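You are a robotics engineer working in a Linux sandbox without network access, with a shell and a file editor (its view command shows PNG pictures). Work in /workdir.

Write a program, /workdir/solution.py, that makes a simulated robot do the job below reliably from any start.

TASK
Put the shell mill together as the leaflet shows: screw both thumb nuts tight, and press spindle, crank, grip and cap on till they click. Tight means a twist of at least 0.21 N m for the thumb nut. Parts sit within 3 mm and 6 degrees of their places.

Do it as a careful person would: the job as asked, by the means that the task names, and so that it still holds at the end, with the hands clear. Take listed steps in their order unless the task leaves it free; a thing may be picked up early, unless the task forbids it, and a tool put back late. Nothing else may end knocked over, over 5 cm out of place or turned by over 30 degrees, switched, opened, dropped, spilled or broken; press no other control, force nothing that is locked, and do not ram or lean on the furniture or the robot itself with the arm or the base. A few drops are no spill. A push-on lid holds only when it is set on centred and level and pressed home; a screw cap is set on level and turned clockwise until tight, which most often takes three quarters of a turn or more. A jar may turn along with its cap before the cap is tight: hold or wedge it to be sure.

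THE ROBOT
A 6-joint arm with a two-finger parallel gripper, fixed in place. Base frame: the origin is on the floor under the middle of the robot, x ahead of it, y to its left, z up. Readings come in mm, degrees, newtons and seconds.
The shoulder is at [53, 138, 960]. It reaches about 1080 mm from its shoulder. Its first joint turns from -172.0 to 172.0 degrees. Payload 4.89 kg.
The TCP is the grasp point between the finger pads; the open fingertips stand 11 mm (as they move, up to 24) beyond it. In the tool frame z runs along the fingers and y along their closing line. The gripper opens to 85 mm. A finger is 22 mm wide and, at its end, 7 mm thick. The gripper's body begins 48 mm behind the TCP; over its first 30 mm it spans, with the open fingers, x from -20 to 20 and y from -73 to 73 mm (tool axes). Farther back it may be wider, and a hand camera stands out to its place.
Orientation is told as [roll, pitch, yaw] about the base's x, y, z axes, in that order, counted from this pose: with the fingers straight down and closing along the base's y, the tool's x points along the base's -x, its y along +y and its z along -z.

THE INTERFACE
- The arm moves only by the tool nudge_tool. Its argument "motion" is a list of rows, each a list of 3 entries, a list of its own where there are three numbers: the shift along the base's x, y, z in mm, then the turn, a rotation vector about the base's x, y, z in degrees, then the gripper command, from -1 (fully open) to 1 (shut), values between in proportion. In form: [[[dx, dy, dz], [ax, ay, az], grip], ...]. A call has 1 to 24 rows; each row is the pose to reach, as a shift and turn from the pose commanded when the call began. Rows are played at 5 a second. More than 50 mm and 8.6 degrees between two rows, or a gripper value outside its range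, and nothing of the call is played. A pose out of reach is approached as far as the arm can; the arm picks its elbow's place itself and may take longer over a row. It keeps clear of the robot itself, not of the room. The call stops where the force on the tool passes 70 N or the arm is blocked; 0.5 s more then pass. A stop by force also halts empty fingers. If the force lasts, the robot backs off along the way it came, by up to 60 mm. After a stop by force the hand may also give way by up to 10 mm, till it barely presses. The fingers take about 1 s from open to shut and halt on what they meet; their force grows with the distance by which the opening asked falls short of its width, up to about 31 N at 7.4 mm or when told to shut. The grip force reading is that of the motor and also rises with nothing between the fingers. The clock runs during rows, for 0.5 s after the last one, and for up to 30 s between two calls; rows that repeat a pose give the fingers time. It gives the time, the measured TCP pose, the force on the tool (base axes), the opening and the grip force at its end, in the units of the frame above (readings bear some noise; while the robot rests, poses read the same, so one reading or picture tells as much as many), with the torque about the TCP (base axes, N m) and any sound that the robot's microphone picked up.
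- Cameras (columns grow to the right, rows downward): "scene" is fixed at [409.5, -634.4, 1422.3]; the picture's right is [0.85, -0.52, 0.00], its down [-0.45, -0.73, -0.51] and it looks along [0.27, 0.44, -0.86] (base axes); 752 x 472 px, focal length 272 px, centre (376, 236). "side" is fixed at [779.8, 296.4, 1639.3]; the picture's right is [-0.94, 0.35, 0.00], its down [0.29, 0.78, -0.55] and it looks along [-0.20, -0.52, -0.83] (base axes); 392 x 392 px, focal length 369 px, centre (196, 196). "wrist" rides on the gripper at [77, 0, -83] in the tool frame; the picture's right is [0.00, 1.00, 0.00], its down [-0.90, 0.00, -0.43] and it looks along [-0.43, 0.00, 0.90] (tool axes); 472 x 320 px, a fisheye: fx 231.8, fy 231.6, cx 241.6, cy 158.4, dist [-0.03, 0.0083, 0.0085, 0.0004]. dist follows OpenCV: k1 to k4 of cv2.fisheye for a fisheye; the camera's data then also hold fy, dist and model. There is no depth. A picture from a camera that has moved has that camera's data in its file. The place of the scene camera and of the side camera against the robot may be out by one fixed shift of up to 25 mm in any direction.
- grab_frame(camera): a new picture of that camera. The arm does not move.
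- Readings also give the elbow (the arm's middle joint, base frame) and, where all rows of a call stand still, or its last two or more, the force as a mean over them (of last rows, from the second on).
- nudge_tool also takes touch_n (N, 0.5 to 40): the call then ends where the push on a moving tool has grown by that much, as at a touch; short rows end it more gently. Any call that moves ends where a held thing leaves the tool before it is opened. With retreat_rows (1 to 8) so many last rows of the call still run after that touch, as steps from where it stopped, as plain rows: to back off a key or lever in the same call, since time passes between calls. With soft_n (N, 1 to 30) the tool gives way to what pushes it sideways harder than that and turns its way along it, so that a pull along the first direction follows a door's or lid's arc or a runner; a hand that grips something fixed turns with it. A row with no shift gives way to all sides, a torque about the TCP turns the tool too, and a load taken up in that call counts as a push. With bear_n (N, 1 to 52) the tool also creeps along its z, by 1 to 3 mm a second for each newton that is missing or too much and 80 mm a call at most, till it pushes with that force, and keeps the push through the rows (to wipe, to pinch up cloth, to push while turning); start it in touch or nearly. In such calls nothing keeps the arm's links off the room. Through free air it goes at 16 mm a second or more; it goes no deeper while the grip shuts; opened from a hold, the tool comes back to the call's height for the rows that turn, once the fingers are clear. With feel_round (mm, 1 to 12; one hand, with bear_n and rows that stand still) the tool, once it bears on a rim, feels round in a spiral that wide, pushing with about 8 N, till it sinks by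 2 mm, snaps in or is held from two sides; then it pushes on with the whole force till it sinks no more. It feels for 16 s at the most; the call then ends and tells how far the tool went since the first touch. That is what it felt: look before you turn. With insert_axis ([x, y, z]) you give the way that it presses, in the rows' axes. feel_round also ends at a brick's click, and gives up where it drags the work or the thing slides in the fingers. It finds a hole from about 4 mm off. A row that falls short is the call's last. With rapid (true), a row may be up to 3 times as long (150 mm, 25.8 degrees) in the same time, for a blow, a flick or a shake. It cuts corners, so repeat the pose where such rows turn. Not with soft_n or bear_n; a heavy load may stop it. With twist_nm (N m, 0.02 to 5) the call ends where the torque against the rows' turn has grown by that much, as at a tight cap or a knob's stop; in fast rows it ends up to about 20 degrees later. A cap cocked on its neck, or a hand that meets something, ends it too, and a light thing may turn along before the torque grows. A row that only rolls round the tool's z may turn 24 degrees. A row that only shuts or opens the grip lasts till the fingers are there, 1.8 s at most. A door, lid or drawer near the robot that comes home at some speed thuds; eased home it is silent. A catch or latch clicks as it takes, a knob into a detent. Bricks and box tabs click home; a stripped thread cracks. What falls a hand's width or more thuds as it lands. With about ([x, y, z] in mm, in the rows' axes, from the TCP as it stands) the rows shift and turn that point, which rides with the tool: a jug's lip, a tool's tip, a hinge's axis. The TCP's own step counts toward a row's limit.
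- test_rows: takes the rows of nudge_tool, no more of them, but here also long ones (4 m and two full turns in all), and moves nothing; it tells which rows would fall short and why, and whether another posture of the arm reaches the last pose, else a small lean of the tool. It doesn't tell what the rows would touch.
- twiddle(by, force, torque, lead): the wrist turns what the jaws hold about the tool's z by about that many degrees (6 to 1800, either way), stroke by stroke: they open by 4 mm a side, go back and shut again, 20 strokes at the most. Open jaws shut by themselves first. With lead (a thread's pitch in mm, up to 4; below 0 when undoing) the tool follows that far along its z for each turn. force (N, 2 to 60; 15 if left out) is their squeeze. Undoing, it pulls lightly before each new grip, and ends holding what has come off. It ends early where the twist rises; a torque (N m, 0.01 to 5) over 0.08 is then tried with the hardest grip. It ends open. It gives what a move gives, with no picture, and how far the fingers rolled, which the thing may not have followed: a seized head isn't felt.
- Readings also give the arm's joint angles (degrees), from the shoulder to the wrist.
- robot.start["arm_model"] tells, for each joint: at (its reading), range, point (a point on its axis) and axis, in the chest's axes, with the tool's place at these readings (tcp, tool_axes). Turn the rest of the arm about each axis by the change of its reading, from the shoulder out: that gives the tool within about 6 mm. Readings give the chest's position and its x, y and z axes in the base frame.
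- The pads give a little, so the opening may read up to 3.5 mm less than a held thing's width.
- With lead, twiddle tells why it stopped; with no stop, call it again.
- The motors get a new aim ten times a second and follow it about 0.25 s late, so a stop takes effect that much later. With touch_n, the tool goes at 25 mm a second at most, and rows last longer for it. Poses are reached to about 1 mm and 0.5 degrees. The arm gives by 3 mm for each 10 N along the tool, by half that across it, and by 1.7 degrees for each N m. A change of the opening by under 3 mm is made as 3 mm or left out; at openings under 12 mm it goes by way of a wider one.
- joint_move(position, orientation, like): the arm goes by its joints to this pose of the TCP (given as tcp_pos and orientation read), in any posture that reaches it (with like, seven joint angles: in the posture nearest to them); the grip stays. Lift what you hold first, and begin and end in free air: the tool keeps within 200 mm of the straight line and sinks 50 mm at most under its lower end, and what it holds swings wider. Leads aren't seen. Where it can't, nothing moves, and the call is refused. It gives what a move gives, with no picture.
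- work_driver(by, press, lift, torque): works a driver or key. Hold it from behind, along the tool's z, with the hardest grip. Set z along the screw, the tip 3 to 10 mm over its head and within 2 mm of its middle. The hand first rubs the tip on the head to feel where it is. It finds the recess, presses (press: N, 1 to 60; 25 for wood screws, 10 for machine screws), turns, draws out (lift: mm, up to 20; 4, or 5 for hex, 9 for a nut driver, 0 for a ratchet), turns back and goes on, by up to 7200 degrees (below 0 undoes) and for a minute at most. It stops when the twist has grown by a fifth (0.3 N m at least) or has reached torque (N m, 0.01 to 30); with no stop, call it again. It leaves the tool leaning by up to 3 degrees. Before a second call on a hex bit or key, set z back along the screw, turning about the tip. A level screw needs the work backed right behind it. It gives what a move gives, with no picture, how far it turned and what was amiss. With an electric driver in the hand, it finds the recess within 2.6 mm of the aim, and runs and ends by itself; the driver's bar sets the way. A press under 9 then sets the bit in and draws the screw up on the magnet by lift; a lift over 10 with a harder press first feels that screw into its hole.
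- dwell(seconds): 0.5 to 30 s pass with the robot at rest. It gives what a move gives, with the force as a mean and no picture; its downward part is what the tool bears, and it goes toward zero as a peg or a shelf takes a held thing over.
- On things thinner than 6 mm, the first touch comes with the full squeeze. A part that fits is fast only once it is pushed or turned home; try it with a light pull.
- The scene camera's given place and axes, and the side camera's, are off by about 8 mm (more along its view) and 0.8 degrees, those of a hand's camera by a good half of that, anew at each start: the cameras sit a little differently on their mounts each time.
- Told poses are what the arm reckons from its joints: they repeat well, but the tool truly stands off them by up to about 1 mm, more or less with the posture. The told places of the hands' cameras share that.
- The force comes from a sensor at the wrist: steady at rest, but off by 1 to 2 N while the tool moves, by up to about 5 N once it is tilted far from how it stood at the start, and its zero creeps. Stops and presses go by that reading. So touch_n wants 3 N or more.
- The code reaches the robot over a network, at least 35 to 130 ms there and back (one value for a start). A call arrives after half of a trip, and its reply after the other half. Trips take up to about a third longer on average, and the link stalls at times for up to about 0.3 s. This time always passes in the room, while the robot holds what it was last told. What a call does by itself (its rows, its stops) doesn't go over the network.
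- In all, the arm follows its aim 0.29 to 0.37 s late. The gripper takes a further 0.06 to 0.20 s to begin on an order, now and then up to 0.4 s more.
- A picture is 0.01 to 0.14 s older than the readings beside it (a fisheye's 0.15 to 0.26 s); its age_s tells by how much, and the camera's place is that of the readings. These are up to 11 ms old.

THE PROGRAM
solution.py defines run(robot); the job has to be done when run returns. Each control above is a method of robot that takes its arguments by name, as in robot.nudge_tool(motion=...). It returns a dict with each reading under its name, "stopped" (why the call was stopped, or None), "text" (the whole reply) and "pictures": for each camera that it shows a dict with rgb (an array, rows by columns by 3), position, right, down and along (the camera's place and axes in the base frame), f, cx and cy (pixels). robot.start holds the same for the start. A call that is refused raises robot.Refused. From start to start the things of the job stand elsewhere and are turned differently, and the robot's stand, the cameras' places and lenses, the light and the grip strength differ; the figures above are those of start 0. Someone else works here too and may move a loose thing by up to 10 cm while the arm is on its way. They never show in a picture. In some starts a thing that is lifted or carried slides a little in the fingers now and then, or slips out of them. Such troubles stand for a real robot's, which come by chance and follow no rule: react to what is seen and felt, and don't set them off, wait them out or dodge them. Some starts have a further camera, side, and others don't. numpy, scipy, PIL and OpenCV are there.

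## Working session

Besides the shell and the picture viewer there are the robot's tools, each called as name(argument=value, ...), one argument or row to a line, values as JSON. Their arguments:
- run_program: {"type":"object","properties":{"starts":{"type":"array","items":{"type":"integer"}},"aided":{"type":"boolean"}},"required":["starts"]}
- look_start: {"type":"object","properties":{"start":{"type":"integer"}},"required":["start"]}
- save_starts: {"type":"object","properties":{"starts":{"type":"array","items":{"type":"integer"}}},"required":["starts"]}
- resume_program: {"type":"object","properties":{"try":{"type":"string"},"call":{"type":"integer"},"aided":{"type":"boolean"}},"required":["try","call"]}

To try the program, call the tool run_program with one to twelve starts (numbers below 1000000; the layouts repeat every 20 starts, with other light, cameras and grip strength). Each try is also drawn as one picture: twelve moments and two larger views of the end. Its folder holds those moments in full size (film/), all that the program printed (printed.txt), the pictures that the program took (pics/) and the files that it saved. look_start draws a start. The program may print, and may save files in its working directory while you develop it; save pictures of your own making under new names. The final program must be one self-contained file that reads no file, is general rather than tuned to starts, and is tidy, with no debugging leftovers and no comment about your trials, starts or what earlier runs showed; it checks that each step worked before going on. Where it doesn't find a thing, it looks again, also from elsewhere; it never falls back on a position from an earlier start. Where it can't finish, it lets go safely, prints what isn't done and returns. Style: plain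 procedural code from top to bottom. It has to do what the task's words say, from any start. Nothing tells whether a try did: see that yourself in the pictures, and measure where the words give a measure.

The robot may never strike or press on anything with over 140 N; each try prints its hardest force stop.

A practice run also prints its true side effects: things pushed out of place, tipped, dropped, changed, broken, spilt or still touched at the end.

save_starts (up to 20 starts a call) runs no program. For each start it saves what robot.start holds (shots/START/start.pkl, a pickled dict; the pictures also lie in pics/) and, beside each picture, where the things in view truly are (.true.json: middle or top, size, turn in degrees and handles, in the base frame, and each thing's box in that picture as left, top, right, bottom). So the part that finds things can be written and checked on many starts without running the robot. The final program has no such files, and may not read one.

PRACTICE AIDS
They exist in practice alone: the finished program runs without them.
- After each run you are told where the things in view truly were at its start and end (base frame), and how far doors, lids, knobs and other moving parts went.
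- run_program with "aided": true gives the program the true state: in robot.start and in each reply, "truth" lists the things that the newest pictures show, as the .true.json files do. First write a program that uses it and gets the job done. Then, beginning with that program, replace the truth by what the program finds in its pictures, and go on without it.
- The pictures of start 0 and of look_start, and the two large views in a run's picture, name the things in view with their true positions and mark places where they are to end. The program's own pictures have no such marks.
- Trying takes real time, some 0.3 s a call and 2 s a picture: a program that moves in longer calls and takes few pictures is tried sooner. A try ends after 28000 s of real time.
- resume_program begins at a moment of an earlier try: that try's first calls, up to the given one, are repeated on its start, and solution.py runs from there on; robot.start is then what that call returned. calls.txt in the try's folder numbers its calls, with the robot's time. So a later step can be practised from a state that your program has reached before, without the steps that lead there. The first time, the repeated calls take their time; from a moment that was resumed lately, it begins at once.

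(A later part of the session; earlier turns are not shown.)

```bash
cd /workdir && ls && wc -l src/*.py dev.py main_dev.py && cat build.sh && cat main_dev.py dev.py
```

```text
__pycache__
ba.py
base.py
body.py
both.sh
build.sh
cal0.npy
cam.py
collect.py
core0.py
core1.py
data.py
dev.py
dims.py
dims2.py
dims3.py
dims_1.py
exp1.py
exp2.py
leaf.py
lg.sh
main_dev.py
mont.py
pics
runs
shots
solution.py
src
start0
t_board.py
t_cal.py
t_chroma.py
t_close.py
t_col.py
t_dims.py
t_find.py
t_hue.py
t_leaf.py
t_nut.py
t_show.py
t_show2.py
t_top.py
t_truth.py
tools_truth.py
v
   80 src/a_geom.py
  121 src/b_models.py
  173 src/c_fit.py
  233 src/d_motion.py
   67 src/e_table.py
   53 src/e_tparts.py
  182 src/e_uparts.py
  129 src/f_grasp.py
  129 src/g_look.py
  146 src/h_handle.py
  230 src/i_build.py
   55 dev.py
    9 main_dev.py
 1607 total
#!/bin/bash
cd /workdir; cat src/*.py dev.py "$@" > solution.py; python3 -m py_compile solution.py
def run(robot):
    begin(Proxy(robot))
    try:
        measure_mill(find_board())
        survey(); keep('survey')
        build(PLACES)
        print('ALL DONE')
    except Exception as e:
        say('FAILED', traceback.format_exc()); print('FAILED', repr(e), [p.name for p in W.parts if p.name][-1:])


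# ---------------------------------------------------------------- DEV
import pickle, os, time, traceback
np.set_printoptions(precision=2, suppress=True, linewidth=200)
NAMES = {'mill drawer': 'drawer', 'coil spring': 'spring', 'cone burr': 'cone', 'ring burr': 'ring', 'red hopper': 'hopper', 'bridge bar': 'bar', 'blue spacer': 'spacer', 'mill spindle': 'spindle', 'thumb nut': 'nut', 'crank arm': 'crank', 'crank grip': 'grip', 'spindle cap': 'cap'}
class Proxy:
    def __init__(s, robot): s.r = robot; s.start = robot.start; s.Refused = robot.Refused; s.n = 0; s.spent = {}; s.t0 = time.time(); s.truth = robot.start.get('truth', []); s.log = open('log.txt', 'w')
    def __getattr__(s, name):
        f = getattr(s.r, name)
        def call(**k):
            t0 = time.time(); r = f(**k); s.n += 1; s.spent[name] = s.spent.get(name, 0) + time.time() - t0
            if 'truth' in r: s.truth = r['truth']
            if 'tcp_pos' in r:
                known = ('time', 'tcp_pos', 'orientation', 'contact_force', 'torque', 'width', 'grasp_force', 'joint angles', 'elbow', 'joints allow', 'chest', 'mean force', 'truth')
                extra = [l for l in r['text'].split('\n') if not l.startswith(known)]
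                p = apply(inv(W.site), np.array(r['tcp_pos']) + W.bias) if hasattr(W, 'site') else r['tcp_pos']
                F = np.array(r['contact_force']) @ W.site[:3, :3] if hasattr(W, 'site') else 0
                print(s.n, name, len(k.get('motion', [])), {a: b for a, b in k.items() if a != 'motion'}, 't', r['time'], 'p', np.round(p, 1), 'F', np.round(F, 1), 'T', r['torque'], 'w', r['width'], r['grasp_force'], ' | '.join(extra), file=s.log, flush=True)
            else: print(s.n, name, k if name != 'test_rows' else r['text'], file=s.log, flush=True)
            return r
        return call
def say(*a):
    print('   #', *a, file=W.robot.log, flush=True)
def desc(pose, frame=None):
    T = inv(W.site if frame is None else frame) @ pose
    return f'{np.round(T[:3, 3], 1)} ax {np.round(np.degrees(np.arcsin(np.clip(T[:2, 2], -1, 1))), 1)} tilt {tilt(T):.1f} yaw {heading(T[:3, 0]):.1f}'
def true_pose(kind=None):
    return [(NAMES[t['name']], np.round(apply(inv(W.site), t['centre']), 1).tolist(), t['tilt'], t['yaw']) for t in W.robot.truth if t['name'] in NAMES and kind in (None, NAMES[t['name']])]
def keep(tag):
    pickle.dump({k: v for k, v in vars(W).items() if k != 'robot'}, open(f'state_{tag}.pkl', 'wb')); say('KEEP', tag, 'sim', W.reply['time'], 'real', round(time.time() - W.robot.t0), {k: round(v) for k, v in W.robot.spent.items()}, 'cpu', round(time.process_time())); return ''
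def restore(robot, run, tag, n):
    import glob
    vars(W).update(pickle.load(open(glob.glob(f'/workdir/runs/{run:03d}_*/state_{tag}.pkl')[0], 'rb'))); W.robot = Proxy(robot); W.robot.n = n
def draw(name, view, items, size=400):
    P = [project(view, outline(s, T, view)[0]) for s, T in items]
    uv = project(view, apply(items[0][1], items[0][0].corners)); c = (uv.max(0) + uv.min(0)) / 2; k = size / ((uv.max(0) - uv.min(0)).max() + 30)
    A = np.array([[-k, 0, size / 2 + k * c[0]], [0, -k, size / 2 + k * c[1]]])
    im = cv2.warpAffine((255 * (view.image / 255) ** .65).astype(np.uint8), A, (size, size), flags=cv2.INTER_CUBIC)[:, :, ::-1].copy()
    for uv, col in zip(P, ((0, 255, 0), (255, 255, 0), (255, 0, 255))):
        for p in uv @ A[:, :2].T + A[:, 2]: cv2.circle(im, (int(p[0] * 8), int(p[1] * 8)), 8, col, -1, cv2.LINE_AA, 3)
    if name: cv2.imwrite(f'd{W.robot.n:03d}_{name}.png', im)
    return im

def miss(kind, pose):
    ts = [t for t in getattr(W.robot, 'truth', []) if NAMES.get(t['name']) == kind]
    if not ts: return ''
    m = apply(pose, SHAPES[kind].middle); t = min(ts, key=lambda t: norm(m - t['centre']))
    return f"TRUTH-off {np.round((t['centre'] - m) @ W.site[:3, :3], 1)} tilt {t['tilt']}"
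def draw_all(name, views, pose):
    shape = SHAPES[name.split('_')[-1]]
    cv2.imwrite(f'd{W.robot.n:03d}_{name}.jpg', np.hstack([draw(None, v, [(shape, pose)], 220) for v in views[-2:]])); return ''
def in_hand_report(view, pose, share):
    k = W.held.kind; now = inv(view.tool) @ pose; draw_all('hand_' + k, [view], pose)
    return np.round(apply(now - W.in_hand, SHAPES[k].middle), 1), np.round(rotvec(now @ inv(W.in_hand)), 1), round(share, 2), miss(k, view.tool @ W.in_hand)
```

```bash
cd /workdir && cat src/a_geom.py src/b_models.py
```

```text
"""Puts the shell mill together: finds each part with the hand camera, fits its shape, and sets it in its place.

Lengths are in mm and angles in degrees.  A pose is a 4 x 4 matrix.  The mill's frame has its origin under the
middle of the mill, x to the right, y to the back and z up.  A part's frame stands as the part does in the mill.
"""
from itertools import product
from types import SimpleNamespace

import cv2
import numpy as np
from numpy.linalg import inv, norm
from scipy.ndimage import maximum_filter1d, median_filter
from scipy.spatial.transform import Rotation

W = SimpleNamespace()  # what is known of the robot and the table


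class Trouble(Exception):
    """A step did not work."""


class Lost(Trouble):
    """A thing is not where it was thought to be."""


# ---------------------------------------------------------------- poses

DOWN = np.diag([-1.0, 1.0, -1.0, 1.0])
UP = np.array([0.0, 0.0, 1.0])


def shift(x=0.0, y=0.0, z=0.0):
    pose = np.eye(4)
    pose[:3, 3] = x, y, z
    return pose


def turn(x=0.0, y=0.0, z=0.0):
    pose = np.eye(4)
    pose[:3, :3] = cv2.Rodrigues(np.radians([float(x), float(y), float(z)]))[0]
    return pose


def apply(pose, points):
    return np.asarray(points, float) @ pose[:3, :3].T + pose[:3, 3]


def unit(vectors):
    return vectors / (norm(vectors, axis=-1, keepdims=True) + 1e-12)


def rotvec(pose):
    return Rotation.from_matrix(pose[..., :3, :3]).as_rotvec(degrees=True)


def about(point, motion):
    """The motion, made round a point."""
    return shift(*point) @ motion @ shift(*-np.asarray(point, float))


def tilt(pose):
    return np.degrees(np.arccos(np.clip(pose[2, 2], -1, 1)))


def heading(vector):
    return np.degrees(np.arctan2(vector[1], vector[0]))


def hand(yaw, lean=0.0):
    """The fingers down, the hand leaning towards yaw; a lean above zero raises the camera."""
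    return turn(z=yaw) @ turn(y=lean) @ DOWN


def line(start, end, step, angle_step=7.0):
    """Evenly spaced poses from one pose to another."""
    way, swing = end[:3, 3] - start[:3, 3], rotvec(end @ inv(start))
    count = int(max(1, np.ceil(norm(way) / step), np.ceil(norm(swing) / angle_step)))
    return [shift(*way * s) @ about(start[:3, 3], turn(*swing * s)) @ start for s in np.arange(1, count + 1) / count]


# ---------------------------------------------------------------- shapes

def lathe(profile, at=np.eye(4), sides=24):
    """A turned solid from its closed profile of (radius, height)."""
    angles = np.arange(sides) * 2 * np.pi / sides
    grow = 2 / (1 + np.cos(np.pi / sides))
    corners = [(grow * r * np.cos(a), grow * r * np.sin(a), z) for r, z in profile for a in angles]
    rings = [np.arange(sides) + sides * (i % len(profile)) for i in range(len(profile) + 1)]
    faces = [np.stack([a, np.roll(a, -1), np.roll(b, -1), b], 1) for a, b in zip(rings, rings[1:])]
    return apply(at, corners), np.vstack(faces)


def tube(inner, outer, low, high, at=np.eye(4), sides=24):
    return lathe([(inner, low), (outer, low), (outer, high), (inner, high)], at, sides)


def block(xs, ys, zs):
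    faces = [(0, 1, 3, 2), (4, 6, 7, 5), (0, 4, 5, 1), (2, 3, 7, 6), (0, 2, 6, 4), (1, 5, 7, 3)]
    return np.array(list(product(sorted(xs), sorted(ys), sorted(zs))), float), np.array(faces)


def mesh(*solids):
    """Joins solids, and lists each edge with its two faces."""
    firsts = np.cumsum([0] + [len(corners) for corners, _ in solids])
    corners = np.vstack([corners for corners, _ in solids])
    faces = np.vstack([faces + first for (_, faces), first in zip(solids, firsts)])
    normals = np.cross(corners[faces[:, 2]] - corners[faces[:, 0]], corners[faces[:, 3]] - corners[faces[:, 1]])
    real = norm(normals, axis=1) > 1e-6
    faces, normals = faces[real], unit(normals[real])
    sides = {}
    for number, face in enumerate(faces):
        for ends in zip(face, np.roll(face, 1)):
            sides.setdefault(tuple(sorted(ends)), []).append(number)
    edges = np.array([[*ends, *pair] for ends, pair in sides.items() if len(pair) == 2])
    low, high = corners.min(0), corners.max(0)
    return SimpleNamespace(corners=corners, faces=faces, normals=normals, edges=edges, middle=(low + high) / 2,
                           size=high - low, sharp=np.sum(normals[edges[:, 2]] * normals[edges[:, 3]], 1) < 0.6)


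def skin(shape, step):
    """Points all over a shape."""
    points = []
    for a, b, c, d in shape.corners[shape.faces]:
        s = np.linspace(0, 1, int(max(norm(b - a), norm(c - d)) / step) + 2)[:, None, None]
        t = np.linspace(0, 1, int(norm(d - a) / step) + 2)[None, :, None]
        points.append(((a + s * (b - a)) * (1 - t) + (d + s * (c - d)) * t).reshape(-1, 3))
    points = np.vstack(points)
    return points[np.unique(np.round(points / (0.7 * step)), axis=0, return_index=True)[1]]


POST_X, POST_TOP = 52.0, 178.0
MILL = mesh(block((-78, 78), (-78, 78), (0, 10)), block((-66, 66), (-60, 64), (62.5, 74)),
            block((-62, -48), (-60, 60), (10, 62.5)), block((48, 62), (-60, 60), (10, 62.5)),
            lathe([(20, 74), (33, 74), (33, 104), (25.6, 104), (25.6, 90), (20, 90)], sides=32),
            *[tube(0, 4, 74, POST_TOP, shift(x), 12) for x in (-POST_X, POST_X)])
corners, faces = block((-210, 210), (-96, 96), (0, 265))
LEAFLET = mesh((corners * np.where(corners[:, 2:] > 0, [1, 0.01, 1], 1), faces))
SHAPES = {
    'drawer': mesh(block((-53.5, 53.5), (-44, -36), (0, 50)), block((-45, 45), (-36, 64), (0, 4)),
                   block((-45, -41), (-36, 64), (0, 44)), block((41, 45), (-36, 64), (0, 44)),
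                   block((-45, 45), (60, 64), (0, 44)),
                   lathe([(0, 44), (4, 44), (4, 54), (9, 54), (9, 63.5), (0, 63.5)], shift(z=27) @ turn(x=90), 12)),
    'spindle': mesh(lathe([(0, 0), (3.3, 0), (5, 2), (5, 140), (3.3, 142), (0, 142)], sides=16)),
    'spring': mesh(tube(6.5, 8, 0, 12)),
    'cone': mesh(lathe([(5.7, 0), (15.7, 0), (15.7, 8.5), (8.4, 22.5), (8.4, 28.2), (5.7, 28.2)])),
    'ring': mesh(lathe([(17.5, 0), (22.9, 0), (22.9, 22.5), (20.4, 22.5)], sides=32)),
    'hopper': mesh(lathe([(25, 0), (28.3, 0), (28.3, 11.5), (43, 33.5), (43, 46), (40, 46), (40, 35), (25, 12)], sides=40)),
    'bar': mesh(block((-66, 66), (-11, 11), (0, 10)),
                *[tube(r, r + 0.01, -0.01, 10.01, shift(x), 16) for r, x in ((5.1, -POST_X), (6.0, 0), (5.1, POST_X))]),
    'nut': mesh(lathe([(4.4, 0), (6.6, 0), (6.6, 4.4), (13.2, 4.4), (13.2, 14.5), (4.4, 14.5)])),
    'spacer': mesh(tube(6.2, 9.9, 0, 23.2)),
    'crank': mesh(tube(5.5, 12, 0, 12), block((9.7, 83.5), (-7, 7), (0.01, 9)), tube(0, 11, 0, 12, shift(92)),
                  tube(0, 3, 12, 30, shift(92), 12)),
    'cap': mesh(lathe([(5.4, 0), (10, 0), (10, 11), (9.2, 12), (9.1, 15.6), (5, 16.7), (0, 17), (0, 12), (5.4, 12)])),
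    'grip': mesh(lathe([(3.5, 0), (11, 0), (11, 19.5), (14.8, 25), (14.8, 33), (12.5, 37), (7, 39.5), (0, 40),
                        (0, 19), (3.5, 19)])),
    'holder': mesh(block((-18, 18), (-18, 18), (0, 28))),  # the block in which the spindle stands
    'mill': MILL,
}
SKINS = {kind: skin(shape, 2.5) for kind, shape in SHAPES.items()}

# The steps of the leaflet: each part, and where it ends in the mill's frame.
PLACES = {'drawer': shift(0, -24, 10), 'spindle': shift(z=64), 'spring': shift(z=77), 'cone': shift(z=89),
          'ring': shift(z=90), 'hopper': shift(z=104), 'bar': shift(z=150), 'left nut': shift(-POST_X, 0, 160),
          'right nut': shift(POST_X, 0, 160), 'spacer': shift(z=160), 'crank': shift(z=183),
          'grip': shift(92, 0, 195), 'cap': shift(z=195)}

# Heights over a part's seat: where it first meets the mill, down to which it is led, and under which it counts as on.
ENTRIES = {'spindle': (13, -1, 7), 'spring': (129, 28, 40), 'cone': (117, 0, 8), 'ring': (116, 6.5, 9),
           'hopper': (102, -2, 4), 'bar': (56, -2, 4), 'nut': (18, 5, 12.5), 'spacer': (46, -2, 5), 'crank': (23, -1, 6),
           'grip': (18, -1, 6), 'cap': (11, -1, 6)}
TIGHT = 0.21  # N m


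def kind_of(name):
    return name.split()[-1]


def fingertip(width):
    """How far the fingertips stand beyond the TCP at this opening."""
    return 24.5 - 56 * (1 - np.sqrt(1 - (width / 114.3 - 0.087) ** 2))


def gripper(width, spare=0.0):
    """The fingers and their links in the tool's frame."""
    tip, half, solids = fingertip(width) + spare, width / 2, []
    for side in (-1, 1):
        solids += [block((-11 - spare, 11 + spare), (side * (half - spare), side * (half + 7 + spare)), (tip - 38, tip)),
                   block((-8, 8), (side * (half + 7), side * (half + 14)), (tip - 40, tip - 14)),
                   block((-19, 19), (side * max(half - 2, 0), side * (half + 27)), (-48, tip - 40))]
    return solids


def hand_points(width):
    """Points all over the hand and its camera, in the tool's frame."""
    span = 55 + 18 * width / 85
    body = mesh(block((-20, 20), (-span, span), (-85, -48)), tube(0, 44, -170, -80, sides=12),
                block((30, 70), (-12, 12), (-135, -100)), block((60, 108), (-24, 24), (-125, -70)))
    return np.vstack([skin(mesh(*gripper(width)), 5.0), skin(body, 16.0)])
```

```bash
cd /workdir && cat src/g_look.py src/h_handle.py
```

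```text
# ---------------------------------------------------------------- looking round

def find_board():
    """Finds the board, the mill on it and the leaflet behind it."""
    views = [make_view(picture) for picture in W.robot.start['pictures'].values()]
    W.fixed = W.clutter = np.full(CELLS, 300, np.float32)
    for attempt in range(3):
        W.site, _ = search(views, board_marks([25]), np.eye(4), (100, -800, 600, -200), (900, 800, 900, 20), 30 + 40 * attempt)
        near = [look(camera_pose(apply(W.site, (x + 50 * attempt, y, 0)), 90, pitch, 440 / np.sin(np.radians(pitch))))
                for x, y, pitch in ((-90, -60, 75), (60, 160, 48))]
        W.site, _ = search(near, board_marks([7, 18]), W.site, (-40, -40, -40, -5), (40, 40, 40, 5))
        W.site, board_share = fit(BOARD_SHAPE, W.site, near, (20, 20, 20, 0.01, 0.01, 3), reaches=(4, 3, 2, 1.5))
        W.mill, mill_share = fit(MILL, W.site, near, (20, 20, 5, 0.01, 0.01, 5))
        say('board', W.site[:3, 3], heading(W.site[:3, 0]), board_share, mill_share)
        if board_share > 0.35 and mill_share > 0.35:
            break
        views += near
    else:
        raise Trouble('the board with the mill was not found')
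    bare = apply(W.site, list(product(range(-300, 301, 20), range(-170, -90, 20), [0])))
    colours = [view.image[tuple(project(view, bare)[in_picture(view, project(view, bare))].astype(int).T[::-1])] for view in near]
    W.white = np.log(np.median(np.vstack(colours), 0) + 6)
    leaflet, _ = search(near, leaflet_marks(), W.site, (-250, 170, -BOARD_THICK, -30), (250, 450, -BOARD_THICK, 30), 8)
    W.leaflet, _ = fit(LEAFLET, leaflet, near, (15, 15, 0.01, 0.01, 0.01, 5), reaches=(8, 6, 4, 3, 2))
    map_fixtures()
    W.clutter = np.full(CELLS, 150, np.float32)
    new_part('mill', W.mill, 'mill').seat = np.eye(4)
    return near


def map_fixtures():
    plan, (half, deep, high) = floor_plan(), LEAFLET.size / [2, 2, 1]
    x, y, _ = np.abs(np.moveaxis(apply(inv(W.leaflet) @ W.site, plan), 2, 0))
    tent = np.where(x < half + 10, high * (1 - np.maximum(y - 10, 0) / deep), 0) - BOARD_THICK
    W.fixed = np.maximum(plan[..., 2], tent).astype(np.float32)


def measure_mill(overviews):
    """Looks at the mill from six sides, to learn its place and how the hand camera sits."""
    sides = ((180, 70), (150, 45), (90, 40), (30, 45), (0, 70), (90, 90))
    views = [look(camera_pose(apply(W.mill, (0, 0, 100)), yaw, pitch, 235)) for yaw, pitch in sides]
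    share = calibrate(views, (12, 10, 8, 6, 4, 3, 2, 1.5, 1.5))
    say('cal', share, desc(W.mill), W.mount[:3, 3], rotvec(W.mount), W.bias)
    if share < 0.45:
        raise Trouble('the mill could not be measured')
    for view in overviews:
        view.pose = view.told @ W.mount
    board = shift(z=W.mill[2, 3] - W.site[2, 3]) @ W.site
    W.site, _ = fit(BOARD_SHAPE, board, overviews, (5, 5, 0.01, 0.01, 0.01, 1), reaches=(3, 2, 1.5))
    say('site', desc(W.mill))
    place_mill(W.mill)
    map_fixtures()


def place_mill(pose):
    W.mill = pose
    for part in W.parts:
        if part.seat is not None:
            part.pose = pose @ part.seat


def built(but=None):
    """The shapes and poses of the mill and of what is on it."""
    return [(SHAPES[part.kind], part.pose) for part in W.parts if part.seat is not None and part.name != but]


def follow_mill(views):
    """Corrects the mill's place from views of it; gives the share of its edges found."""
    screens = built(but='mill') + ([(SHAPES[W.held.kind], views[0].tool @ W.in_hand)] if W.held else [])
    pose, share = fit(MILL, W.mill, views, (3, 3, 0.01, 0.01, 0.01, 2), screens=screens)
    say('mill', desc(pose), round(share, 2))
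    if share > 0.4:
        place_mill(pose)
    return share


def survey():
    """Passes over the whole table and finds all the parts that are not on the mill yet."""
    W.surveys += 1
    way, y = (1, -50) if W.surveys % 2 else (-1, -30 - 45 * (W.surveys // 2 % 2))
    views = []
    for x in range(-480, 301, 130):
        pose = W.site @ shift(way * (x + 77), y, 227) @ hand(90 - 90 * way)
        wide = cv2.dilate(height_map(), np.ones((9, 9), np.uint8))
        views.append(look(shift(z=max(0, 15 - room([pose], hand_points(85), wide)[0])) @ pose, 85))
    near = nearest_views(views, W.mill[:3, 3], 3)
    if follow_mill(near) < 0.4:
        starts = [W.mill @ shift(x, y) @ turn(z=yaw) for x, y in product(range(-112, 113, 28), repeat=2) for yaw in (-8, 0, 8)]
        place_mill(settle('mill', locate('mill', starts, near)[1], near))
    W.parts = [part for part in W.parts if part.name]
    done = [part.name for part in W.parts]
    find_parts([kind_of(name) for name in ['holder', *PLACES] if name not in done], views)


def examine(part):
    """Looks at a part from two sides, or more if need be, and fits its pose."""
    kind, shape, views = part.kind, SHAPES[part.kind], []
    standing = kind == 'spindle' and tilt(part.pose) < 20
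    for pitch in (55, 55, 65, 45) if standing else (88, 50, 62, 75):
        views.append(look(viewpoint(apply(part.pose, shape.middle), 150 + 0.6 * max(shape.size), pitch, views, part)))
        if len(views) < 2:
            continue
        if standing:
            pose, _ = fit(shape, part.pose, views, (2, 2, 0.01, 1, 1, 0.01), screens=screens_for(kind))
        else:
            pose = part.pose
            for _ in range(2):
                before = inv(W.site) @ pose
                yaw = heading(before[:3, 2 if kind == 'spindle' else 0])
                pose = locate(kind, [pose] + lies(kind, apply(before, SKINS[kind].mean(0)), yaw), views[-3:])[1]
                if norm(apply(inv(W.site) @ pose - before, SKINS[kind].mean(0))) < 3:
                    break
            pose = settle(kind, pose, views[-3:])
        shares = [shown(kind, pose, view, screens_for(kind)) for view in views]
        say('examine', kind, desc(pose), np.round(shares, 2), 'gap', round(ground_gap(kind, pose), 1), miss(kind, pose), draw_all(kind, views, pose))
        if min(shares[-2:]) > 0.4 and np.mean(shares[-3:]) > 0.6 - 0.05 * len(views) and abs(ground_gap(kind, pose)) < 4:
            part.pose = pose
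            return
        if max(shares[-2:]) < 0.3 or shares[-1] < 0.12:
            break
    W.misses.append((kind, apply(part.pose, shape.middle)))
    raise Lost(f'the {kind} is not where it was seen')


def shown(kind, pose, view, screens=()):
    """The share of a part's edges that a view shows at this pose."""
    return fit(SHAPES[kind], pose, [view], (0.1, 0.1, 0.1, 0.1, 0.1, 0.1), reaches=(2,), screens=screens)[1]


# ---------------------------------------------------------------- taking and setting down

LARGE = ('drawer', 'hopper', 'bar', 'crank')  # one view tells well how these sit in the hand


def seen_in_hand(view):
    """The held part's pose in the tool's frame as one view shows it, and the share of its edges found."""
    reaches = (12, 9, 6, 4, 3, 2, 1.5) if W.held.kind in LARGE else (6, 4, 3, 2, 1.5, 1.5)
    pose, share = fit(SHAPES[W.held.kind], view.tool @ W.in_hand, [view], (3, 1, 2, 2, 4, 1), view.tool, reaches, built())
    say('in hand', W.held.kind, *in_hand_report(view, pose, share))
    return inv(view.tool) @ pose, share


def take(part, grasp, opening):
    """Grips a part and lifts it."""
    kind, goal = part.kind, part.pose @ grasp.pose
    say('take', kind, grasp.point, grasp.yaw, grasp.lean, 'hand tilt', round(180 - tilt(goal)), opening, round(grasp.cost, 1))
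    view = look(goal @ shift(z=-45), opening)
    pose, share = fit(SHAPES[kind], part.pose, [view], (2, 2, 0.2, 0.5, 0.5, 2), screens=screens_for(kind))
    say('still there', round(share, 2), (pose - part.pose)[:3, 3])
    if share < 0.35 or norm(apply(pose - part.pose, grasp.point)) > 3:
        raise Trouble(f'the {kind} has moved')
    move(goal @ shift(z=-8), 5, touch_n=8) or move(goal, 3, rest=1, touch_n=6)
    blocked = norm((W.tool - goal)[:3, 3]) > 2.5
    if not blocked:
        set_opening(0)
    if blocked or not max(grasp.width - 7, 1.5) < W.width < grasp.width + 5:
        let_go(opening)
        raise Trouble(f'the {kind} could not be gripped')
    view = snap()
    W.held, W.grasp, W.in_hand = part, grasp, inv(view.tool) @ part.pose
    W.in_hand = shift(y=-apply(W.in_hand, grasp.point)[1]) @ W.in_hand
    W.first_seen = seen_in_hand(view)
    if move(shift(z=40) @ W.aim, 6, rest=1):
        raise Trouble(f'the {kind} did not come up')


def follow_held(view):
    """Corrects how the held part sits in the hand; gives up the hold if that has changed much."""
    (first, first_share), (now, share) = W.first_seen, seen_in_hand(view)
    middle = SHAPES[W.held.kind].middle
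    slid, swung = norm(apply(now - first, middle)), norm(rotvec(now @ inv(first)))
    say('slid', round(slid, 1), round(swung, 1), round(first_share, 2), round(share, 2))
    if share < 0.55 * first_share:
        raise Trouble(f'the {W.held.kind} has slid in the fingers')
    if W.held.kind in LARGE:
        W.in_hand = now
    elif W.held.kind != 'spindle' and (slid > 1.6 or swung > 4):
        W.in_hand = now @ inv(first) @ W.in_hand
    W.first_seen = now, share


def tool_for(pose):
    """Where the tool is when the held part is at this pose."""
    return pose @ inv(W.in_hand)


def let_go(opening, back=30):
    if W.held:
        W.held.pose, W.held = W.tool @ W.in_hand, None
    set_opening(opening)
    move(W.aim @ shift(z=-back), 6)


def in_drawer_lane(points):
    """Which points of the base frame lie in the way along which the drawer goes in."""
    x, y, z = np.moveaxis(apply(inv(W.mill), points), -1, 0)
    return (np.abs(x) < 62) & (y > -208) & (y < -70) & (z > 8)


def free_spots():
    """A map of the distance to the nearest thing or edge, and the roomiest spots on the board."""
    plan = floor_plan()
    lane = cv2.dilate(in_drawer_lane(apply(shift(z=20) @ W.site, plan)).astype(np.uint8), np.ones((15, 15))) > 0
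    lane &= not any(part.name == 'drawer' for part in W.parts)
    heights = height_map()
    near_tall = cv2.dilate((heights > 60).astype(np.uint8), np.ones((31, 31))) > 0
    space = CELL * cv2.distanceTransform(((heights == 0) & (plan[..., 2] == 0) & ~lane & ~near_tall).astype(np.uint8), cv2.DIST_L2, 3)
    spots = plan[::8, ::8].reshape(-1, 3)
    worth = np.minimum(space[cells(spots)], 60) - 0.04 * norm(spots - apply(inv(W.site), W.tool[:3, 3]), axis=1)
    return space, spots[np.argsort(-np.where(space[cells(spots)] > 12, worth, -1e3))[:50]]


def set_down():
    """Stands the held part on a free spot of the board, as near to upright as the hand has room for."""
    part, points = W.held, SKINS[W.held.kind]
    widths, (space, spots), heights = (W.width, W.width + 7), free_spots(), height_map()
    ways = [np.eye(4)] + [hand(0, lean) @ turn(x=roll) @ W.in_hand for lean in range(-50, 51, 10) for roll in range(-50, 51, 5)]
    fingers = np.vstack([hand_points(width) for width in widths])
    for way in sorted(ways, key=tilt):
        x, y, _ = apply(way, points.mean(0))
        way = shift(-x, -y, -apply(way, points)[:, 2].min()) @ way
        if np.any(apply(tool_for(way), fingers)[:, 2] < np.where(fingers[:, 2] < 2, 5, 0.5)):
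            continue
        local = np.array([shift(*spot) @ turn(z=yaw) @ way for spot in spots for yaw in range(0, 360, 30)])
        spare = space[cells(points[::7] @ np.swapaxes(local[:, :3, :3], 1, 2) + local[:, None, :3, 3])].min(1)
        tools = tool_for(W.site @ local)
        good = np.flatnonzero(spare > 6)
        good = good[hand_fits(tools[good], widths, heights, 0.3)] if len(good) else good
        if len(good):
            costs = awkwardness(tools[good]) - np.minimum(spare[good], 40) / 4
            costs += np.abs(arm_angles(tools[good])[0] - W.angles).max(1) / 40
            if costs.min() < 100:
                goal = tools[good[costs.argmin()]]
                break
    else:
        raise Trouble(f'there is no room to put the {part.kind} down')
    say('set down', part.kind, desc(goal @ W.in_hand), 'hand tilt', round(180 - tilt(goal)))
    travel(shift(z=25) @ goal)
    move(shift(z=6) @ goal, 4, touch_n=4) or move(shift(z=-8) @ goal, 1.5, touch_n=3.5)
    let_go(widths[1], 35)
    if tilt(part.pose) < 55:
        level = turn(z=heading(part.pose[:3, 0])) @ shift(*-points.mean(0))
        part.pose = shift(*apply(part.pose, points.mean(0))) @ level
        part.pose = shift(z=-ground_gap(part.kind, part.pose)) @ part.pose


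def move_aside(part):
    """Takes a part from where it lies and stands it on a free spot."""
    holds = rank_holds(part, moving_holds(part))
    if not holds:
        raise Trouble(f'the fingers have no room at the {part.kind}')
    take(part, *holds[0])
    set_down()


def fetch(name):
    """Finds the part for a step and takes it in a hold with which it can go on; gives its seat in the mill's frame."""
    kind = kind_of(name)
    loose = [part for part in W.parts if part.kind == kind and not part.name]
    if not loose:
        raise Lost(f'the {kind} was not found')
    part = min(loose, key=lambda one: tilt(one.pose))
    spindle = next((one for one in W.parts if one.name == 'spindle' and kind != 'nut'), None)
    for _ in range(4):
        examine(part)
        heights = height_map(without=spindle)
        for grasp, opening in rank_holds(part, fitting_holds(kind))[:200]:
            seat = seat_for(name, grasp, heights)
            if seat is not None:
                take(part, grasp, opening)
                return seat
        move_aside(part)
    raise Trouble(f'the {kind} could not be turned the right way up')
```

```bash
cd /workdir && cat src/i_build.py
```

```text
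# ---------------------------------------------------------------- putting the parts on

def height_over(seat):
    """How far the held part is above its seat."""
    return (inv(W.mill @ seat) @ W.tool @ W.in_hand)[2, 3]


def hover(pose):
    """Carries the held part to a pose in the mill's frame, and looks how the part sits and where the mill stands."""
    view = look(tool_for(W.mill @ pose))
    follow_held(view)
    if follow_mill([view]) < 0.3:
        raise Lost('the mill is not where it was')


def sink(seat, height, step, at_rest):
    """Lowers the held part to a height over its seat, giving way to side forces; tells whether it got there."""
    while True:
        before = height_over(seat)
        way = height - (inv(W.mill @ seat) @ W.aim @ W.in_hand)[2, 3]
        stopped = move(shift(z=way) @ W.aim, step, touch_n=5, rest=2)
        push = (W.force - at_rest) * [1, 1, 0]
        say('sink', bool(stopped), round(height_over(seat), 1), (W.force - at_rest) @ W.mill[:3, :3])
        if norm(push) > 1.5:
            move(shift(*0.15 * push + 0.3 * unit(push)) @ W.aim, rest=1)
        if not stopped or before - height_over(seat) < 1:
            return not stopped
        step = min(step, 1.5)


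def probe(seat, at_rest):
    """Feels for the way on, a little to each side of where the held part has stuck; tells whether it found one."""
    stuck, start = height_over(seat), W.aim
    if W.held.kind == 'bar' and stuck < ENTRIES['bar'][0] - 10:
        tries = [about(W.mill[:3, 3], turn(z=angle)) for angle in (1.2, -1.2, 2.4, -2.4)]
    else:
        rings = [(1.5, 60), (3.0, 45)] if stuck > ENTRIES[W.held.kind][0] - 10 else [(1.0, 90)]
        tries = [shift(*apply(turn(z=heading(W.mill[:3, 1]) + angle), (radius, 0, 0)))
                 for radius, spacing in rings for angle in range(0, 360, spacing)]
    for aside in tries:
        say('probe', aside[:3, 3])
        play([shift(z=stuck + 2.5 - height_over(seat)) @ W.aim, shift(z=2.5) @ aside @ start], rest=1)
        move(shift(z=-4) @ aside @ start, 1.5, touch_n=5, rest=1)
        if height_over(seat) < stuck - 2:
            return True
    return False


def thread_on(seat):
    """Leads the held part down to its seat."""
    kind = W.held.kind
    entry, stop, highest = ENTRIES[kind]
    hover(shift(z=entry + 14) @ seat)
    move(tool_for(W.mill @ shift(z=entry + 3) @ seat), 3, rest=3, touch_n=6)
    at_rest, probes = W.force, 0
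    stages = [(max(entry - 9, stop), 1.5)] + [(stop + 9, 4)] * (entry > stop + 20) + [(stop, 1.5)]
    for height, step in stages:
        while height_over(seat) > height + 0.8 and not sink(seat, height, step, at_rest):
            if height_over(seat) < highest:
                return
            probes += 1
            if probes > 3 or not probe(seat, at_rest):
                move(shift(z=entry + 14 - height_over(seat)) @ W.aim, 4, touch_n=12)
                raise Trouble(f'the {kind} does not go on')


def slide_in_drawer(seat):
    """Leads the held drawer most of the way in and rests it there."""
    hover(shift(0, -112, 14) @ seat)
    for y, z, step in ((-112, 3.5, 3), (-22, 3, 4)):
        if move(tool_for(W.mill @ shift(0, y, z) @ seat), step, rest=1, touch_n=6):
            move(tool_for(W.mill @ shift(0, -112, 3.5) @ seat), 4, touch_n=12)
            raise Trouble('the drawer does not go in')
    move(tool_for(W.mill @ shift(0, -22, -1) @ seat), 1.5, touch_n=3)


def shut_drawer():
    """Pushes the drawer home by its knob."""
    home = W.mill @ shift(0, -98.5, 28 + fingertip(0)) @ hand(90)
    along = W.mill[:3, 1]
    travel(shift(*-36 * along) @ home, 0)
    for _ in range(3):
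        move(shift(*-6 * along) @ home, 3, touch_n=6) if (home - W.tool)[:3, 3] @ along > 9 else None
        move(shift(*3 * along) @ home, 1.2, touch_n=4)
        short = (home - W.tool)[:3, 3] @ along
        say('drawer short', round(short, 1))
        if short < 1.5:
            break
    move(shift(*-20 * along) @ W.aim, 6)
    if short > 2.5:
        raise Trouble('the drawer is not home')


def bear_down(forces, clicks):
    """Presses down, harder each time, till there is a click; tells whether there was one."""
    for force in forces:
        if W.clicks == clicks:
            play([W.aim] * 4, bear_n=force, insert_axis=[0, 0, -1])
    return W.clicks > clicks


def press(name, clicks):
    """Presses a part on with the fingertips; they stand to both sides of the spindle where that sticks out."""
    top, opening = (12, 14) if name == 'crank' else (SHAPES[name].size[2], 0)
    for _ in range(2):
        if W.clicks > clicks:
            return
        goal = W.mill @ PLACES[name] @ shift(z=top + fingertip(opening)) @ hand(90)
        view = look(shift(z=22) @ goal, opening)
        follow_mill([view])
        goal = W.mill @ PLACES[name] @ shift(z=top + fingertip(opening)) @ hand(90)
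        move(shift(z=6) @ goal, 4, touch_n=5) or move(shift(z=-3) @ goal, 1.5, touch_n=5)
        if (W.tool - goal)[2, 3] < 6:
            bear_down((18, 24, 30, 36, 42), clicks)
        say('pressed', name, (W.tool - goal)[2, 3], W.clicks - clicks)
        move(shift(z=25) @ W.aim, 6)
    if W.clicks == clicks:
        raise Trouble(f'the {name} did not click')


def tighten(name, height):
    """Screws down the nut that rests this high over its seat, and tries that it holds the twist."""
    for _ in range(3):
        grasp = hold((0, 0, 9.4), 0 if name == 'left nut' else 180, 0, BANDS['nut'][0], 7)
        goal = W.mill @ PLACES[name] @ shift(z=height) @ grasp.pose
        follow_mill([look(shift(z=30) @ goal, grasp.width + 12)])
        move(W.mill @ PLACES[name] @ shift(z=height) @ grasp.pose, 4, rest=1, touch_n=6)
        for _ in range(5):
            reply = note(W.robot.twiddle(by=1800, force=25, torque=TIGHT + 0.05, lead=1.25))
            W.aim, W.opening = W.tool, W.width
            if reply['stopped']:
                break
        height = (inv(W.mill @ PLACES[name]) @ W.tool @ inv(grasp.pose))[2, 3]
        set_opening(0)
        slack = np.array(W.reply['torque'])
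        stopped = play([W.aim @ turn(z=angle) for angle in np.arange(0.5, 12, 0.5)], twist_nm=TIGHT + 0.02)
        say('tight', name, round(height, 1), W.width, stopped, slack, W.reply['torque'])
        gripped = abs(W.width - grasp.width) < 4
        let_go(grasp.width + 12)
        if gripped and stopped and height < 3.5:
            return
        height = max(height, 0)
    raise Trouble(f'the {name} is not tight')


def put_on(name):
    """Fetches a part and sets it on the mill; gives how high over its seat it rests."""
    if name == 'drawer':
        for part in list(W.parts):
            if not part.name and part.kind != name and in_drawer_lane(apply(part.pose, SKINS[part.kind])).any():
                examine(part)
                move_aside(part)
    seat = fetch(name)
    part, clicks = W.held, W.clicks
    if name == 'drawer':
        slide_in_drawer(seat)
    else:
        thread_on(seat)
    if name == 'spindle' and not bear_down([22] + [30] * 8, clicks):
        move(shift(z=30) @ W.aim, 4)
        raise Trouble('the spindle did not click')
    height = height_over(seat)
    say('on', name, round(height, 1))
    let_go(W.grasp.width + (6 if name == 'drawer' else 10), 45 if name == 'drawer' else 25)
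    part.name, part.seat = name, seat
    place_mill(W.mill)
    return height


def in_place(name):
    """Looks whether a part sits in its place."""
    part = next(part for part in W.parts if part.name == name)
    shape, views = SHAPES[part.kind], []
    for pitch in (60, 75):
        views.append(look(viewpoint(apply(part.pose, shape.middle), 200, pitch, views, part)))
        follow_mill(views)
        pose, share = fit(shape, part.pose, views, (2, 2, 2, 3, 3, 3), screens=built(but=name))
        off, askew = norm(apply(pose - part.pose, shape.middle)), tilt(pose)
        say('check', name, round(share, 2), round(off, 1), round(askew, 1), miss(part.kind, part.pose), draw_all('check_' + part.kind, views, pose))
        if share > 0.3 and off < 3 and askew < 6:
            return True
    return False


def recover(trouble):
    """Frees the hand after a step that went wrong, and looks round again if something is lost."""
    say('TROUBLE', repr(trouble))
    if W.held:
        set_opening(0)
        if W.width > 1.5:
            set_down()
        else:
            W.held, trouble = None, Lost('it fell')
    if isinstance(trouble, Lost):
        survey()


def do_step(name):
    for tries_left in range(7, -1, -1):
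        clicks = W.clicks
        try:
            height = put_on(name)
            break
        except Trouble as trouble:
            if not tries_left:
                raise
            recover(trouble)
    if name == 'drawer':
        shut_drawer()
    elif kind_of(name) == 'nut':
        tighten(name, height)
    elif name in ('crank', 'grip', 'cap'):
        press(name, clicks)
    if not in_place(name):
        say('NOT IN PLACE', name)
    say('DONE', name, keep(name.replace(' ', '_')))


def begin(robot):
    W.robot, W.arm, W.chest = robot, robot.start['arm_model'], shift(*robot.start['chest position'])
    W.bias, W.mount, W.opening, W.clicks, W.surveys = np.zeros(3), np.eye(4), 85.0, 0, 0
    W.parts, W.misses, W.held = [], [], None
    note(robot.start)
    W.aim = W.tool


def build(steps):
    for name in steps:
        do_step(name)
    travel(W.site @ shift(0, -120, 330) @ hand(90), 85)
```

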